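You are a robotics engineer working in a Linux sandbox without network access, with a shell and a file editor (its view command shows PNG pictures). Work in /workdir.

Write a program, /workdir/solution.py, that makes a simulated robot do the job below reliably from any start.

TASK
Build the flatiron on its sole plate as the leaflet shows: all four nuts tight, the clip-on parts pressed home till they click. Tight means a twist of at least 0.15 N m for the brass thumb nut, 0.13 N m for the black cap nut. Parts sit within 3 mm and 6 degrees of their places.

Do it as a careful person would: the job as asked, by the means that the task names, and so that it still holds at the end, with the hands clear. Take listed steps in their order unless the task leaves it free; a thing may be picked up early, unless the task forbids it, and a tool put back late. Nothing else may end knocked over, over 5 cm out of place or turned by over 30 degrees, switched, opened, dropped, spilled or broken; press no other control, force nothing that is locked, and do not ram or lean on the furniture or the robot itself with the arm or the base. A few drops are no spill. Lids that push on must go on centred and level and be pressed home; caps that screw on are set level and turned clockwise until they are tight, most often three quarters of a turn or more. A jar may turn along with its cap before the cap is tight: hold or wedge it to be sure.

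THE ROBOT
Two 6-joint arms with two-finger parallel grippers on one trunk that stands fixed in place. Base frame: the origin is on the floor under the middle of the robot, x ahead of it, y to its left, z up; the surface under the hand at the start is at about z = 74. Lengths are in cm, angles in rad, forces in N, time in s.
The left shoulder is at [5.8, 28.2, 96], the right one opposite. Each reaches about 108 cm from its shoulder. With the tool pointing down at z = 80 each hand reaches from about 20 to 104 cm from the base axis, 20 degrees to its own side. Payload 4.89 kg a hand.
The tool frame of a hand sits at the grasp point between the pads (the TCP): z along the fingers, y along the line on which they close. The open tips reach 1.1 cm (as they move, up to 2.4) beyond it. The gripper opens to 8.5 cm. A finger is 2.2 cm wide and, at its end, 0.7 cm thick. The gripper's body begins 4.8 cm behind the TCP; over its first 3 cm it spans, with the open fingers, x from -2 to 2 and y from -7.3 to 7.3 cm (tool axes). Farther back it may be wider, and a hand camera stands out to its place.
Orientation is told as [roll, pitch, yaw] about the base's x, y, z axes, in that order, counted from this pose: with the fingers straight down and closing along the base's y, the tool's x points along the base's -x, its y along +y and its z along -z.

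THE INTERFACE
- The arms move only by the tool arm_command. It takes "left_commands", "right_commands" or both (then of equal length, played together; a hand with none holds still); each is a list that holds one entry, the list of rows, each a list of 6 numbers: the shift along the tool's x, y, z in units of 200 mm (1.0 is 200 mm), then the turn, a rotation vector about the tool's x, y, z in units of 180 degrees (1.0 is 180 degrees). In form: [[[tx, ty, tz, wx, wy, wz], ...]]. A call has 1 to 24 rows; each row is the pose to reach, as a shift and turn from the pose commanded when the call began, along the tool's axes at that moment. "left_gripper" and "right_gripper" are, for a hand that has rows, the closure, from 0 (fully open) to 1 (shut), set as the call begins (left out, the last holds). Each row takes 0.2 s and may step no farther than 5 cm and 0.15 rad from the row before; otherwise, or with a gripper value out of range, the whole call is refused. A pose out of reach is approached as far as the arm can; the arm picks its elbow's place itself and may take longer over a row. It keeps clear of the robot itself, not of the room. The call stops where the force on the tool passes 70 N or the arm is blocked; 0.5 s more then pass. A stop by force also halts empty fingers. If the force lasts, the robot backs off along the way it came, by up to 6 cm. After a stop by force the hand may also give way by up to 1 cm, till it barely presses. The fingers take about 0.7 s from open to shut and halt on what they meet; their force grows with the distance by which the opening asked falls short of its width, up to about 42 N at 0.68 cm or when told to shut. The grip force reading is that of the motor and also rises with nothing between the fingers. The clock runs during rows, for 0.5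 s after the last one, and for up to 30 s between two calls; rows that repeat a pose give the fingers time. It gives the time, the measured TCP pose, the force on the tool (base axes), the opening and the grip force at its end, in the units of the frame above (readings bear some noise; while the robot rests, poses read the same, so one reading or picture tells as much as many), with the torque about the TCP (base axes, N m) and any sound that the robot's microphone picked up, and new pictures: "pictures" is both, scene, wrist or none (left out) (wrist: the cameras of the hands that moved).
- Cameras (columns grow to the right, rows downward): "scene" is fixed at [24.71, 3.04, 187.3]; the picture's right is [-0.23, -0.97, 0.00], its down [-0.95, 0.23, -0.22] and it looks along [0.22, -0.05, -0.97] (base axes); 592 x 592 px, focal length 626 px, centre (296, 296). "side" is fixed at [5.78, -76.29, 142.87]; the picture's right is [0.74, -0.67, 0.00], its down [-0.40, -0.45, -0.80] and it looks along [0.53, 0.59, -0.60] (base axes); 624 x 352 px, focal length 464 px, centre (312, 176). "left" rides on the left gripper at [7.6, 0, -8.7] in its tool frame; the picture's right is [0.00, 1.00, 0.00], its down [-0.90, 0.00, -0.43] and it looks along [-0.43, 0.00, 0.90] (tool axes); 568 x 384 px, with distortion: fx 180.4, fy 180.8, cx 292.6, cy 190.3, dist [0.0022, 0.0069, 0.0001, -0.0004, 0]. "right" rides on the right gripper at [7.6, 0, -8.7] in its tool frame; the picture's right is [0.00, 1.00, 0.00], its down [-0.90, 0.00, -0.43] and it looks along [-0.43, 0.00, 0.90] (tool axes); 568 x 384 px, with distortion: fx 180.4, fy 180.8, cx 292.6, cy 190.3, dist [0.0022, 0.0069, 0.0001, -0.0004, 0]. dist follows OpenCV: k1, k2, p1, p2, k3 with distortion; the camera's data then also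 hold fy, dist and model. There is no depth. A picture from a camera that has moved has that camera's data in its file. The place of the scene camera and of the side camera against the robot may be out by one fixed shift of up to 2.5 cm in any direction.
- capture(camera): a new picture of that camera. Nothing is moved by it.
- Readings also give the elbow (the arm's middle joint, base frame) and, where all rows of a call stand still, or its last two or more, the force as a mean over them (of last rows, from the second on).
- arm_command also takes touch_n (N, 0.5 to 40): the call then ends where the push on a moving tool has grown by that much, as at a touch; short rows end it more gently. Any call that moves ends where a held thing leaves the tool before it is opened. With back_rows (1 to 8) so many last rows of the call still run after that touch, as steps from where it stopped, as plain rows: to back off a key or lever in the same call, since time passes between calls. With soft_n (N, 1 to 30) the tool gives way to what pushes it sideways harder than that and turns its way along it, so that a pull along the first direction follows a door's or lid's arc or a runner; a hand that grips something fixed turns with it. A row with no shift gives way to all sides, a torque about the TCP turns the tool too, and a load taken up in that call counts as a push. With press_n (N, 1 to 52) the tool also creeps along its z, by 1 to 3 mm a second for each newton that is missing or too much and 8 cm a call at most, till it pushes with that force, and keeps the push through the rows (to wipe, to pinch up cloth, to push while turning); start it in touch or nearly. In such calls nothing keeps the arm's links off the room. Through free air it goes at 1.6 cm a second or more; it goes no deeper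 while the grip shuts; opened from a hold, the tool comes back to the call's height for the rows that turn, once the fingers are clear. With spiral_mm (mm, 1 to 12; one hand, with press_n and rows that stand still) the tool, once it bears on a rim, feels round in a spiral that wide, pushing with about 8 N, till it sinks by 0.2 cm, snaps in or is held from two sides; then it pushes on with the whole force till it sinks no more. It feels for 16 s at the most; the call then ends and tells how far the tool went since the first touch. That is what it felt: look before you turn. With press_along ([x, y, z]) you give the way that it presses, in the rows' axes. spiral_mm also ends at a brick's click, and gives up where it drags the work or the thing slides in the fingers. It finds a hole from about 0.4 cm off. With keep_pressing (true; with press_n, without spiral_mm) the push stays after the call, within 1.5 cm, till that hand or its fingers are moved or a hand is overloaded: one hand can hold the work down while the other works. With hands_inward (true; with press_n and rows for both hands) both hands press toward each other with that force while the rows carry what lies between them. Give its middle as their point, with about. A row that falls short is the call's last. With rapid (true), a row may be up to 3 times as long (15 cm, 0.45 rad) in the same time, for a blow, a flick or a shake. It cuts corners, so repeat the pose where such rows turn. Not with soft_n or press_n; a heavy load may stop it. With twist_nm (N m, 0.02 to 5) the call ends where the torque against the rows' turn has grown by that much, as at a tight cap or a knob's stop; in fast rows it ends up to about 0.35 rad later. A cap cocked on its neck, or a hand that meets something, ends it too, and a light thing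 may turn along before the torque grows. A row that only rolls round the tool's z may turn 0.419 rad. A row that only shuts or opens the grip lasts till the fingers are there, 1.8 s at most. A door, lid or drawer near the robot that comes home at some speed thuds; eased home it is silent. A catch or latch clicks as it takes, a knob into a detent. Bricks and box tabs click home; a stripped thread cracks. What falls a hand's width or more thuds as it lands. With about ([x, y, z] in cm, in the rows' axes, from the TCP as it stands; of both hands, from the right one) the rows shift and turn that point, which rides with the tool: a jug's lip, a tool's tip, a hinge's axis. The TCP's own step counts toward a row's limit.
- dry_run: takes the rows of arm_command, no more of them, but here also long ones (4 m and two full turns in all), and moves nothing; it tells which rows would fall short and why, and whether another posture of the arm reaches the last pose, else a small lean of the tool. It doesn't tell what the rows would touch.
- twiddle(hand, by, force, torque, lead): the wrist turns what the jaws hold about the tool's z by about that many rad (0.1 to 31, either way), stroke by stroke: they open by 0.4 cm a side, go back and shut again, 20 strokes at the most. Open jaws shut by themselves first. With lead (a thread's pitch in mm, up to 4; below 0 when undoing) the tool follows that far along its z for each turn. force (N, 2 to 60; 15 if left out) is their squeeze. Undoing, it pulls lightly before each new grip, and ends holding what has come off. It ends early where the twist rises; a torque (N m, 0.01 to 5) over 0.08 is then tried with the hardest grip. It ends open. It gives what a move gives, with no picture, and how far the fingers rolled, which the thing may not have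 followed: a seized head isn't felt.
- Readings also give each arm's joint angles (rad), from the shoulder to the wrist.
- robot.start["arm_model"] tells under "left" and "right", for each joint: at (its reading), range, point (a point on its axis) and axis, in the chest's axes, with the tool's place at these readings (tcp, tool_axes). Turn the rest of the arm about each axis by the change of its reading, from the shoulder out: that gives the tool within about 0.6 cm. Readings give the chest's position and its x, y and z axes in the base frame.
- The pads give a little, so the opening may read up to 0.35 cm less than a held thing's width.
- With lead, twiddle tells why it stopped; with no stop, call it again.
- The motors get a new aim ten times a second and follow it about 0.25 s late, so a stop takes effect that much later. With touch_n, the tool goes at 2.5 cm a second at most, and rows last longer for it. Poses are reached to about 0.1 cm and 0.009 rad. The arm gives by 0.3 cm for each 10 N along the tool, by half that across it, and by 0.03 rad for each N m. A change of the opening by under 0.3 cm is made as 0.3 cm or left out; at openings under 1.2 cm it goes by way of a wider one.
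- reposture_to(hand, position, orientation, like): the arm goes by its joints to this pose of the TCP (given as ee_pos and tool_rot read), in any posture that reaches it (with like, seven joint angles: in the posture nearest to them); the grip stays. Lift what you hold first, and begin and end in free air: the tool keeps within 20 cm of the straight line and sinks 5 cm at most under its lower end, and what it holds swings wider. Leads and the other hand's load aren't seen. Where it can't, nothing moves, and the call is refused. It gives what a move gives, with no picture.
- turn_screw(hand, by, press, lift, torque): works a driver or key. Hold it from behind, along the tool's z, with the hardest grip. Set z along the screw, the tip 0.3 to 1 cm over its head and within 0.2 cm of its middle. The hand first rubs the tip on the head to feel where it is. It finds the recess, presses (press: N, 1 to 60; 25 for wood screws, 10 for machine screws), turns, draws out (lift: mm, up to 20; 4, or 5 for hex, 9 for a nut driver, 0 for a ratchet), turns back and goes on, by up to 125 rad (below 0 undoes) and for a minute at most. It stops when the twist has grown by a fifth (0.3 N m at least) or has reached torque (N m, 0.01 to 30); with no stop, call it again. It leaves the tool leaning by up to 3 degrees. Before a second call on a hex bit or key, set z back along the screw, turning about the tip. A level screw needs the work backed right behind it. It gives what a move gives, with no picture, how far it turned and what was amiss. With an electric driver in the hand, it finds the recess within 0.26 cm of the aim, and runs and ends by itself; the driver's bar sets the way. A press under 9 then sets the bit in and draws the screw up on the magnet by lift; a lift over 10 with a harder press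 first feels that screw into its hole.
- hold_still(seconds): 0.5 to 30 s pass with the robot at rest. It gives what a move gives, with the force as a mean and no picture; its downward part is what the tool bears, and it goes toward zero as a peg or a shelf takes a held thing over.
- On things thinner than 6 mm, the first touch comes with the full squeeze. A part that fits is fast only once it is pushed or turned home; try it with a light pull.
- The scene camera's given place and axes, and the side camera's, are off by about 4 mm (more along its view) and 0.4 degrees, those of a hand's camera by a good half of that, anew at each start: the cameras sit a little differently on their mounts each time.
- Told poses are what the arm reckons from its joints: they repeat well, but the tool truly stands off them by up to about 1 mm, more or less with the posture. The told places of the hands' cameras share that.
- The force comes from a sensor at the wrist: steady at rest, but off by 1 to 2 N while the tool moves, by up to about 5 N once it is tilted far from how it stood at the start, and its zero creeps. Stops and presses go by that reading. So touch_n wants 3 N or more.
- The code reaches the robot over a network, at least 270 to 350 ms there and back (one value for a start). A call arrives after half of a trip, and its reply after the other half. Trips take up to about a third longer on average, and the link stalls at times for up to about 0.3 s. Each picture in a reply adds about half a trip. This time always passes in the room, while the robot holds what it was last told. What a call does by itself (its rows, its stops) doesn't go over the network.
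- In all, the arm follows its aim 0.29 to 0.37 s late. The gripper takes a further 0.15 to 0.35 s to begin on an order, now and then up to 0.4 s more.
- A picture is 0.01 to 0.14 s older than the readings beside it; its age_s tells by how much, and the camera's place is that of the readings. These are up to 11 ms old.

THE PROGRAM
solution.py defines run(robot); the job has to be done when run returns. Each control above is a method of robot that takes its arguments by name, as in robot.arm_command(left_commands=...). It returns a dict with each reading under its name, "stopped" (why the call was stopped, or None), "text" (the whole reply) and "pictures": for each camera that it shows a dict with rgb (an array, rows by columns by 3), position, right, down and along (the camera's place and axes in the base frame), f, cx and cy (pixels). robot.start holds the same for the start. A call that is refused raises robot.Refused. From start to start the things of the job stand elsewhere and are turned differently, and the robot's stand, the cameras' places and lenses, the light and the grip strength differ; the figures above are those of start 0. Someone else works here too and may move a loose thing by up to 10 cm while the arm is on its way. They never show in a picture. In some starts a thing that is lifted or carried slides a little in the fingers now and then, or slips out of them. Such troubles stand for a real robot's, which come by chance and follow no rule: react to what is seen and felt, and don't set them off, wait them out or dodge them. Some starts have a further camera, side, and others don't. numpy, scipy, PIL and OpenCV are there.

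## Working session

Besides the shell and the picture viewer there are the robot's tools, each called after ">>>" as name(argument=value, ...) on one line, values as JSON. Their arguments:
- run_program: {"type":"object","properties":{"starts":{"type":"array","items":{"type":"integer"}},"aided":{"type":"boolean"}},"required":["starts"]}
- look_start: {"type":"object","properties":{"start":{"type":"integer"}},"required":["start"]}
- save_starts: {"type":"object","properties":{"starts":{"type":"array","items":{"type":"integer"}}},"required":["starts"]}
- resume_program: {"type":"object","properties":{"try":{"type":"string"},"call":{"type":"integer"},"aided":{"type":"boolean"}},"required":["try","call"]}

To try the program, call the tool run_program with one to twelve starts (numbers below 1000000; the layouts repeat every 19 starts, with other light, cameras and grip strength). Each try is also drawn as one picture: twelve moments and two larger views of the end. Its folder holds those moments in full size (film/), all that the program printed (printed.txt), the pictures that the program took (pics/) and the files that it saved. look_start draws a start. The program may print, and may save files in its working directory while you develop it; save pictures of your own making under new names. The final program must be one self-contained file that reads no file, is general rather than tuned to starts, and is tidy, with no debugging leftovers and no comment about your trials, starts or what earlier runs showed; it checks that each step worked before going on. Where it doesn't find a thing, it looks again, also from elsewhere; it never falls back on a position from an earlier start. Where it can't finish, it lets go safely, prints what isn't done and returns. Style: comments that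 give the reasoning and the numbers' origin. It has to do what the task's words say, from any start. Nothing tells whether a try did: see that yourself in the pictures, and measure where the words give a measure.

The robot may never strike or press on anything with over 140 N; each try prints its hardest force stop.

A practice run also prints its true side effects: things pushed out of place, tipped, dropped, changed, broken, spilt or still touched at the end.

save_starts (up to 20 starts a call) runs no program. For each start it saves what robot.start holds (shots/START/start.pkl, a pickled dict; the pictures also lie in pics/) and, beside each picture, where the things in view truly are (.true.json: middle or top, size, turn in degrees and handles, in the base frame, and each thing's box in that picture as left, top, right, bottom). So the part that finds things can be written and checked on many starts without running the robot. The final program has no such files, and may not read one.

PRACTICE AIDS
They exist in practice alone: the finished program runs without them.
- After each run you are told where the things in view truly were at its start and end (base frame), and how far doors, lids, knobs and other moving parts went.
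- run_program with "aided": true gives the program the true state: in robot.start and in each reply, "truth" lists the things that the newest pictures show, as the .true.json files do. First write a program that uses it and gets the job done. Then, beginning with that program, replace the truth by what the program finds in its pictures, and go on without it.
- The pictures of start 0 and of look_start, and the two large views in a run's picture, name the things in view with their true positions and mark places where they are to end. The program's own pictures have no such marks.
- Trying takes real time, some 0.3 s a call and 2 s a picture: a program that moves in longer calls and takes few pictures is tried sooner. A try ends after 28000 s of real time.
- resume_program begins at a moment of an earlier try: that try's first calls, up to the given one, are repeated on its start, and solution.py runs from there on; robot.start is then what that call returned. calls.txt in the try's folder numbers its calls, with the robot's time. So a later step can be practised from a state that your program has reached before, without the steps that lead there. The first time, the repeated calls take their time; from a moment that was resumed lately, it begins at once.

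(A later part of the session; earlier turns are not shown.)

View /workdir/v/a.png

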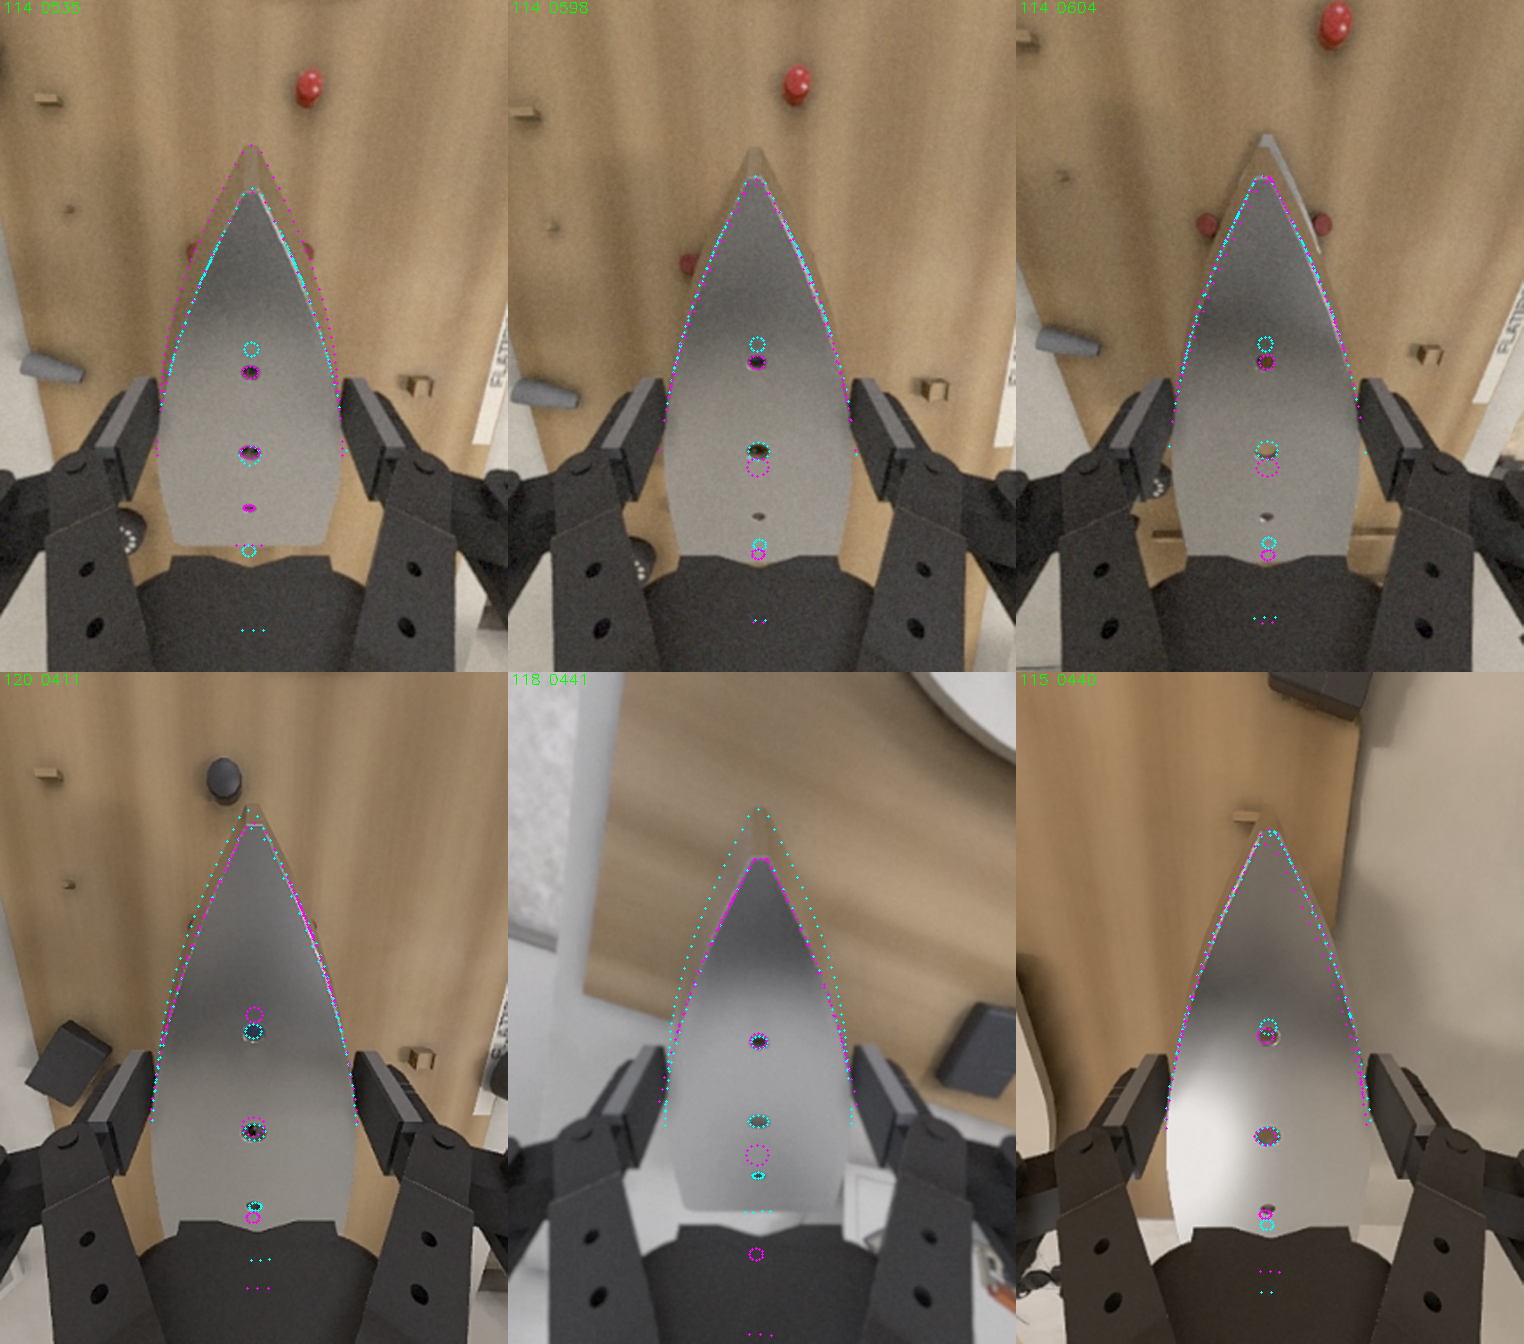

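```bash
cd /workdir; wc -l src/*.py; cat src/a_geo.py src/b_parts.py
```

```text
   184 src/a_geo.py
   157 src/b_parts.py
   257 src/c_view.py
   358 src/d_find.py
   264 src/e_arm.py
   199 src/f_bench.py
   250 src/g_plan.py
   127 src/h_hands.py
   301 src/i_task.py
  2097 total
import copy
import functools
import itertools

import cv2
import numpy as np
from scipy.spatial import ConvexHull
from scipy.spatial.transform import Rotation

# ----------------------------------------------------------------------------
# Poses (4 x 4 matrices, cm and rad)
# ----------------------------------------------------------------------------

EX, EY, EZ = np.eye(3)
PI = np.pi
inv = np.linalg.inv
norm = np.linalg.norm


def unit(v):
    return v / np.maximum(norm(v, axis=-1, keepdims=True), 1e-9)


def pose(at=(0, 0, 0), turn=(0, 0, 0)):
    """A pose from a place and a rotation vector or matrix."""
    T = np.eye(4)
    turn = np.asarray(turn, float)
    T[:3, :3] = turn if turn.ndim == 2 else cv2.Rodrigues(turn)[0]
    T[:3, 3] = at
    return T


def turned(x=0.0, y=0.0, z=0.0):
    return pose(turn=(x, y, z))


def rotvec(T):
    return Rotation.from_matrix(T[:3, :3]).as_rotvec()


def carry(T, points):
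    return np.asarray(points, float) @ T[:3, :3].T + T[:3, 3]


def shifted(T, by):
    """T moved along the base axes."""
    return pose(by) @ T


def gap(A, B):
    """Distance and angle between two poses."""
    return norm(A[:3, 3] - B[:3, 3]), norm(rotvec(inv(A) @ B))


def between(A, B, s):
    T = A @ pose(turn=s * rotvec(inv(A) @ B))
    T[:3, 3] = (1 - s) * A[:3, 3] + s * B[:3, 3]
    return T


def heading(v):
    return np.arctan2(v[1], v[0])


def wrapped(angle):
    return (angle + PI) % (2 * PI) - PI


# ----------------------------------------------------------------------------
# Shapes: unions of convex pieces, with flat marks such as holes
# ----------------------------------------------------------------------------

def box(x, y, z, bevel=0.0):
    """Corners of a box given by three ranges; a bevel stands in for rounded edges."""
    lo, hi = np.array([x, y, z], float).T
    signs = np.array(list(itertools.product((-1, 1), repeat=3)))
    half = (hi - lo) / 2
    if bevel:
        return np.vstack([(lo + hi) / 2 + signs * (half - bevel * (1 - e)) for e in np.eye(3)])
    return (lo + hi) / 2 + signs * half


def ring(radius, z, x=0.0, y=0.0, sides=24):
    a = (np.arange(sides) + 0.5) * 2 * PI / sides
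    return np.c_[x + radius * np.cos(a), y + radius * np.sin(a), np.full(sides, z)]


def lathe(profile, x=0.0, y=0.0, sides=24):
    """Corners of a body of revolution from its (radius, height) pairs."""
    return np.vstack([ring(r, z, x, y, sides) for r, z in profile])


def iron_outline(rear, bend, tip, half, z, power=2.0, corner=0.5, nose=0.2):
    """The outline that all plates share: parallel from the heel to the bend, then curving to the nose."""
    u = np.linspace(0, 1, 11)
    x = np.r_[rear, rear + corner, bend + (tip - bend) * u]
    y = np.r_[half - corner, half, half - (half - nose) * u ** power]
    return np.c_[np.r_[x, x], np.r_[y, -y], np.full(2 * len(x), z)]


class Shape:
    """Holds the faces of convex pieces and sample points along their edges and marks.

    A mark is (loop of points, normal of the face that bears it, sign): the sign is -1 where the
    inside is darker than the face and 1 where it is lighter.
    """

    def __init__(self, pieces, marks=(), creases=True):
        self.pieces, self.marks = pieces, marks
        self.corners = np.vstack(pieces)
        self.planes, volumes, edges, first = [], [], [], 0
        for points in pieces:
            hull = ConvexHull(points)
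            faces = hull.equations
            volumes.append(hull.volume)
            self.planes.append(faces[np.unique(faces.round(5), axis=0, return_index=True)[1]])
            for i, (simplex, neighbours) in enumerate(zip(hull.simplices, hull.neighbors)):
                for k, j in enumerate(neighbours):
                    bend = faces[i, :3] @ faces[j, :3]
                    if j > i and bend < 0.99999:
                        a, b = np.delete(simplex, k) + first
                        n1, n2 = faces[i, :3], faces[j, :3]
                        edges.append((a, b, n1, n2, n1 + n2, creases and bend < 0.5, 0))
            first += len(points)
        for loop, normal, sign in marks:
            middle = loop.mean(0)
            for k in range(len(loop)):
                nxt = (k + 1) % len(loop)
                outward = (loop[k] + loop[nxt]) / 2 - middle
                edges.append((first + k, first + nxt, normal, normal, outward, True, sign))
            first += len(loop)
        self.vertices = np.vstack(list(pieces) + [m[0] for m in marks])
        a, b, n1, n2, outward, sharp, sign = map(np.array, zip(*edges))
        length = norm(self.vertices[b] - self.vertices[a], axis=1)
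        spacing = 0.1 + 0.06 * np.ptp(self.corners, axis=0).max() ** 0.6
        count = np.maximum(1, np.round(length / spacing)).astype(int)
        e = np.repeat(np.arange(len(a)), count)
        s = np.concatenate([(np.arange(n) + 0.5) / n for n in count])[:, None]
        self.ends = a[e], b[e], s  #DEV
        self.points = self.vertices[a[e]] * (1 - s) + self.vertices[b[e]] * s
        self.steps = (self.vertices[b[e]] - self.vertices[a[e]]) / count[e, None]
        self.n1, self.n2, self.outward = n1[e], n2[e], outward[e]
        self.sharp, self.sign = sharp[e], sign[e]
        self.middle = (self.corners.min(0) + self.corners.max(0)) / 2
        self.radius = norm(self.corners - self.middle, axis=1).max()
        self.centroid = np.average([p.mean(0) for p in pieces], axis=0, weights=volumes)

    def cloud(self):
        """Points on the edges and faces, about 0.3 cm apart."""
        cloud = [self.corners, self.points]
        for points, faces in zip(self.pieces, self.planes):
            ticks = [np.linspace(a, b, int((b - a) / 0.3) + 2) for a, b in zip(points.min(0), points.max(0))]
            grid = np.stack(np.meshgrid(*ticks), -1).reshape(-1, 3)
            height = grid @ faces[:, :3].T + faces[:, 3]
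            near = np.abs(height.max(1)) < 0.15
            cloud.append(grid[near] - faces[height[near].argmax(1), :3] * height[near].max(1, keepdims=True))
        cloud = np.vstack(cloud)
        return cloud[np.unique(np.round(cloud / 0.2), axis=0, return_index=True)[1]]

    def distance(self, points):
        """Distance from the surface, below 0 inside (a little short of the truth off the edges)."""
        return np.min([(points @ f[:, :3].T + f[:, 3]).max(1) for f in self.planes], axis=0)

    def hides(self, points, eye, margin=-0.02):
        """Whether the shape, grown by the margin, lies between each point and the eye."""
        hidden = np.zeros(len(points), bool)
        for f in self.planes:
            here = points @ f[:, :3].T + f[:, 3] - margin
            there = f[:, :3] @ eye + f[:, 3] - margin
            cross = here / np.where(np.abs(here - there) < 1e-9, 1e-9, here - there)
            enter = np.where(here > 0, np.where(there > 0, 2, cross), 0).max(1)
            leave = np.where((here <= 0) & (there > 0), cross, 1).min(1)
            hidden |= enter < leave
        return hidden

    def seen_from(self, eye):
        """Indices of the samples that show from the eye, and which of them lie on the outline."""
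        ray = eye - self.points
        f1, f2 = (ray * self.n1).sum(1) > 0, (ray * self.n2).sum(1) > 0
        i = np.flatnonzero((f1 != f2) | (f1 & self.sharp))
        if len(self.planes) > 1:
            i = i[~self.hides(self.points[i], eye)]
        return i, f1[i] != f2[i]

# ----------------------------------------------------------------------------
# The kit. Sizes in cm, measured in close pictures of the hand cameras. Each part has its origin
# in its bottom face, with x toward the iron's nose and z up once it is assembled.
# ----------------------------------------------------------------------------

TABLE_TOP = 74.0
BOARD_TOP = 74.89
SOLE_TOP = 75.6
STUD = 4.4  # the studs stand this far before and behind the spindle, which is the iron's origin


def hole(radius, z, x=0.0, y=0.0, facing=1, sign=-1):
    return ring(radius, z, x, y, 12), facing * EZ, sign


def plate(rear, bend, tip, half, thickness):
    return np.vstack([iron_outline(rear, bend, tip, half, z) for z in (0, thickness)])


def stud_holes(radius, z):
    return [hole(radius, z, x) for x in (-STUD, STUD)]


# Ways to lie on a level surface.
UPRIGHT = np.eye(4)
UPSIDE_DOWN = turned(x=PI)
X_UP = turned(y=-PI / 2)
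Y_UP = turned(x=PI / 2)
Y_DOWN = turned(x=-PI / 2)


class Grip:
    """Two opposite faces to pinch: the point midway, the axis across them and their distance.

    tips is the height of the finger tips on the part while it is fitted from above, chosen to clear
    what is round its seat; a grip without it serves only to turn the part over or set it aside.
    """

    def __init__(self, middle, across, width, tips=None):
        self.middle, self.across, self.width, self.tips = np.array(middle, float), across, width, tips


class Kind:
    """One kind of part.

    paints: the colour's name for each piece of the shape (the last one holds for the rest)
    rests:  the ways in which it may lie
    spin:   how often it looks the same in a turn about its z (0 for a round part)
    """

    def __init__(self, name, shape, paints, grips=(), rests=(UPRIGHT,), spin=1):
        self.name, self.shape, self.paints, self.grips, self.rests, self.spin = name, shape, paints, grips, rests, spin
        self.large = shape.radius > 5
        self.two_faced = any(rest is UPSIDE_DOWN for rest in rests)
        self.twins = [turned(z=a) for a in np.linspace(0, 2 * PI, spin or 12, endpoint=False)]


# The steel sides of the sole mirror the board, so only its top face serves for fitting.
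SOLE = Kind('sole plate', Shape([plate(-8.7, -4.0, 11.3, 5.0, -0.02)]), ['steel'])
# The plates are held where their sides are still parallel, just behind their centre of gravity.
HEATER = Kind(
    'heating element', Shape([plate(-7.6, -2.1, 7.6, 3, 0.4)], stud_holes(0.43, 0.4)), ['copper'],
    [Grip((x, 0, 0.2), EY, 6, tips) for tips in (-0.4, 0) for x in (-2.4, -4.5)])
INSULATOR = Kind('insulating plate', HEATER.shape, ['cream'], HEATER.grips)
PRESSURE_PLATE = Kind(
    'pressure plate',
    Shape([plate(-7.6, -2.1, 7.6, 3, 0.6), box((-3.57, -0.43), (-2.87, -1.43), (0.5, 1.2))], stud_holes(0.43, 0.6)),
    ['iron'], [Grip((x, 0, 0.3), EY, 6, tips) for x in (-2.4, -4.5) for tips in (0.03, 0.18)])
# The pockets on the pressure plate have walls of 0.6 cm, so the fingers stay above that.
BRASS_NUT = Kind(
    'brass nut', Shape([lathe([(1.08, 0), (1.08, 1.1)])], [hole(0.42, 1.1), hole(0.42, 0, facing=-1)]), ['brass'],
    [Grip((0, 0, 0.55), EY, 2.16, 0.35), Grip((0, 0, 0.55), EZ, 1.1)], (UPRIGHT, X_UP), spin=0)
TERMINAL = Kind(
    'terminal block',
    Shape([box((-0.53, 0.53), (-1.69, 1.69), (0, 1.38))], [hole(0.3, 1.4, y=y) for y in (-1, 1)]), ['china'],
    [Grip((0, 0, 0.7), EY, 3.4, 0.72), Grip((0, 0, 0.7), EX, 1.1), Grip((0, 0, 0.7), EZ, 1.4)],
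    (X_UP, UPRIGHT, UPSIDE_DOWN), spin=2)
# The fuse lies along its x, about its origin.
FUSE = Kind(
    'fuse', Shape([carry(X_UP, lathe([(0.36, -1.28), (0.44, -1.2), (0.44, 1.2), (0.36, 1.28)]))]), ['green'],
    [Grip((0, 0, 0), EY, 0.88, -0.2)], spin=2)
THERMOSTAT = Kind(
    'thermostat',
    Shape([box((-1.275, 1.275), (-0.86, 0.86), (0, 1.36)), lathe([(0.275, 1.3), (0.275, 3.8)], sides=12)]),
    ['blue', 'brass'], [Grip((0, 0, 0.68), EX, 2.55, 0.72), Grip((0, 0, 0.68), EY, 1.72)], (Y_UP, X_UP, UPRIGHT),
    spin=2)
# Only ahead of its middle and near its top is the cover narrow enough for the gripper.
COVER = Kind(
    'cover',
    Shape([np.vstack([iron_outline(-8.6, -3.54, 11.0, 4.82, 0), iron_outline(-8.4, -3.65, 10.18, 4.21, 3.5)])],
          stud_holes(0.28, 3.5) + [hole(0.43, 3.5)]), ['steel'], [Grip((2, 0, 2.9), EY, 7.95, 2.3)])
DECK = Kind(
    'deck',
    Shape([plate(-8, -0.15, 9.4, 3, 0.7)],
          stud_holes(0.28, 0.7) + [hole(0.43, 0.7), hole(0.28, 0.7, -7), hole(0.28, 0.7, 6.8)]), ['cream'],
    [Grip((x, 0, 0.35), EY, 6, tips) for x in (-1.0, -3.0) for tips in (0.05, 0.2)])
CAP_NUT = Kind(
    'cap nut', Shape([lathe([(0.92, 0), (0.92, 1.15), (0.8, 1.42), (0.5, 1.58)])], [hole(0.26, 0, facing=-1)]),
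    ['black'], [Grip((0, 0, 0.65), EY, 1.84, 0.3)], (UPRIGHT, UPSIDE_DOWN, X_UP), spin=0)
# Ten white dots grow clockwise from the dial's x axis; the leaflet has the smallest toward the nose.
DIAL = Kind(
    'dial',
    Shape([lathe([(1.96, 0), (1.96, 1.3)])],
          [hole(0.1 + k / 60, 1.37, 1.24 * np.cos(0.56 * k), -1.24 * np.sin(0.56 * k), sign=1) for k in range(10)]),
    ['dotted'], [Grip((0, 0, 0.65), turned(z=k * PI / 6)[:3, 1], 3.92, 0.3) for k in range(6)],
    (UPRIGHT, UPSIDE_DOWN, X_UP))
HANDLE = Kind(
    'handle',
    Shape([box((-4.68, 4.89), (-1.34, 1.34), (4.18, 5.98), 0.39),  # grip
           box((-7.68, 7.55), (-1.17, 1.17), (4.0, 5.45), 0.24),  # bar
           box((-7.7, -6.2), (-1.38, 1.38), (0, 4.55), 0.15),  # legs
           box((6.1, 7.5), (-0.97, 0.97), (0, 5), 0.15),
           box((-9.3, -7.5), (-1.18, 1.18), (0, 0.75)),  # foot, and its tab for the heel rest
           box((-8.81, -8.33), (-0.65, 0.65), (0.5, 1.96))]
          + [lathe([(0.28, 5), (0.28, 6.18)], x, sides=12) for x in (-6.63, 6.52)]  # pegs above and below
          + [lathe([(0.29, -0.6), (0.29, 0.5)], x, sides=12) for x in (-7, 6.8)], creases=False),
    ['orange', 'cream'],
    [Grip((x, 0, 5.1), EY, 2.75, 4.1) for x in (-0.9, 1.4)] + [Grip((x, 0, 4.98), EZ, 1.97) for x in (-3.4, 3.6)],
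    (Y_UP, Y_DOWN, UPRIGHT))
LAMP = Kind(
    'lamp', Shape([lathe([(0.66, 0), (0.66, 1.0), (0.55, 1.26), (0.25, 1.4)])], [hole(0.32, 0, facing=-1)]), ['red'],
    [Grip((0, 0, 0.6), EY, 1.32, 0.22)], (UPRIGHT, X_UP, UPSIDE_DOWN), spin=0)
HEEL_REST = Kind(
    'heel rest',
    Shape([box((-0.67, 0.67), (-2.69, 2.69), (0, 1.45)), box((-0.7, 0.7), (-2.67, 2.67), (1.0, 3.57), 0.16)],
          [(np.array([[x, y, 0] for x, y in ((-0.3, -0.75), (0.3, -0.75), (0.3, 0.75), (-0.3, 0.75))]), -EZ, -1)]),
    ['black'], [Grip((0, 0, 1.8), EY, 5.4, 1.0), Grip((0, 0, 1.8), EX, 1.4), Grip((0, 0, 1.8), EZ, 3.6)],
    (X_UP, UPRIGHT, UPSIDE_DOWN), spin=2)
# The cord guard lies on its cone, which is 0.13 rad steep.
CORD_GUARD = Kind(
    'cord guard', Shape([lathe([(0.8, 0), (0.8, 1.29), (0.5, 3.6)])], [hole(0.32, 0, facing=-1)]), ['slate'],
    [Grip((0, 0, 0.85), EY, 1.6, 0.25), Grip((0, 0, 1.8), EZ, 3.6)],
    (turned(y=-PI / 2 - 0.13), UPRIGHT, UPSIDE_DOWN), spin=0)

# The board, with its origin in the middle of its top face and its long side along y. On it are two
# rails for the plates, two for the deck, a cradle for the fuse, two sockets for the handle, two
# small pegs and the six posts that keep the sole plate in place.
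BOARD = Kind('board', Shape([box((-17, 17), (-43, 43), (-0.02, 0))]), ['wood'])
POSTS = [lathe([(0.65, 0), (0.65, 0.7)], x, y, 12)
         for x, y in ((7.2, 6.45), (4.05, 10.1), (-0.95, 10.1), (-4.15, 6.45), (4.9, -6.1), (-1.8, -6.05))]
SOCKETS = [lathe([(0.9, 0), (0.9, 0.75)], -11.5, y, 12) for y in (-22.25, -36.1)]
FITTINGS = Shape(
    [box((-14.3, 13.5), (y - 0.45, y + 0.45), (0, 0.93)) for y in (26.05, 36.15)]
    + [box((-4.2, -0.2), (y - 0.45, y + 0.45), (0, 0.93)) for y in (-22.2, -33.2)]
    + [box((-11.2, -9.8), (2.3, 3.6), (0, 0.85)), box((12.25, 12.75), (-14.7, -13.4), (0, 1.2))]
    + [lathe([(0.25, 0), (0.25, 0.8)], 12.5, -8.55, 6)] + SOCKETS + POSTS)
# The red posts look like the lamp, the sockets like brass nuts, and the white label like the terminal block.
DECOYS = {LAMP: Shape(POSTS), BRASS_NUT: Shape(SOCKETS), TERMINAL: Shape([box((-17, -15.5), (-8, 8), (0, 0.05))])}
# The table ends 4 cm short of the board; its edge and the floor beyond are left out of a first search.
BEYOND = Shape([box((-60, -20.6), (-70, 70), (-0.9, -0.85))])
SOLE_ON_BOARD = pose((1.45, 0.85, SOLE_TOP - BOARD_TOP), (0, 0, -PI / 2))
STUDS = Kind('studs', Shape([lathe([(0.23, 0), (0.23, 5.2)], x, sides=8) for x in (-STUD, STUD)]), ['steel'])

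# The leaflet is an A3 sheet that leans back by 27 degrees; its origin is in the middle of its foot.
LEAFLET = Kind('leaflet', Shape(
    [np.array([(x, y, z) for x, z in ((0, 0), (13.5, 26.5), (15, 0)) for y in (-21.5, 21.5)])]), ['china'])
```

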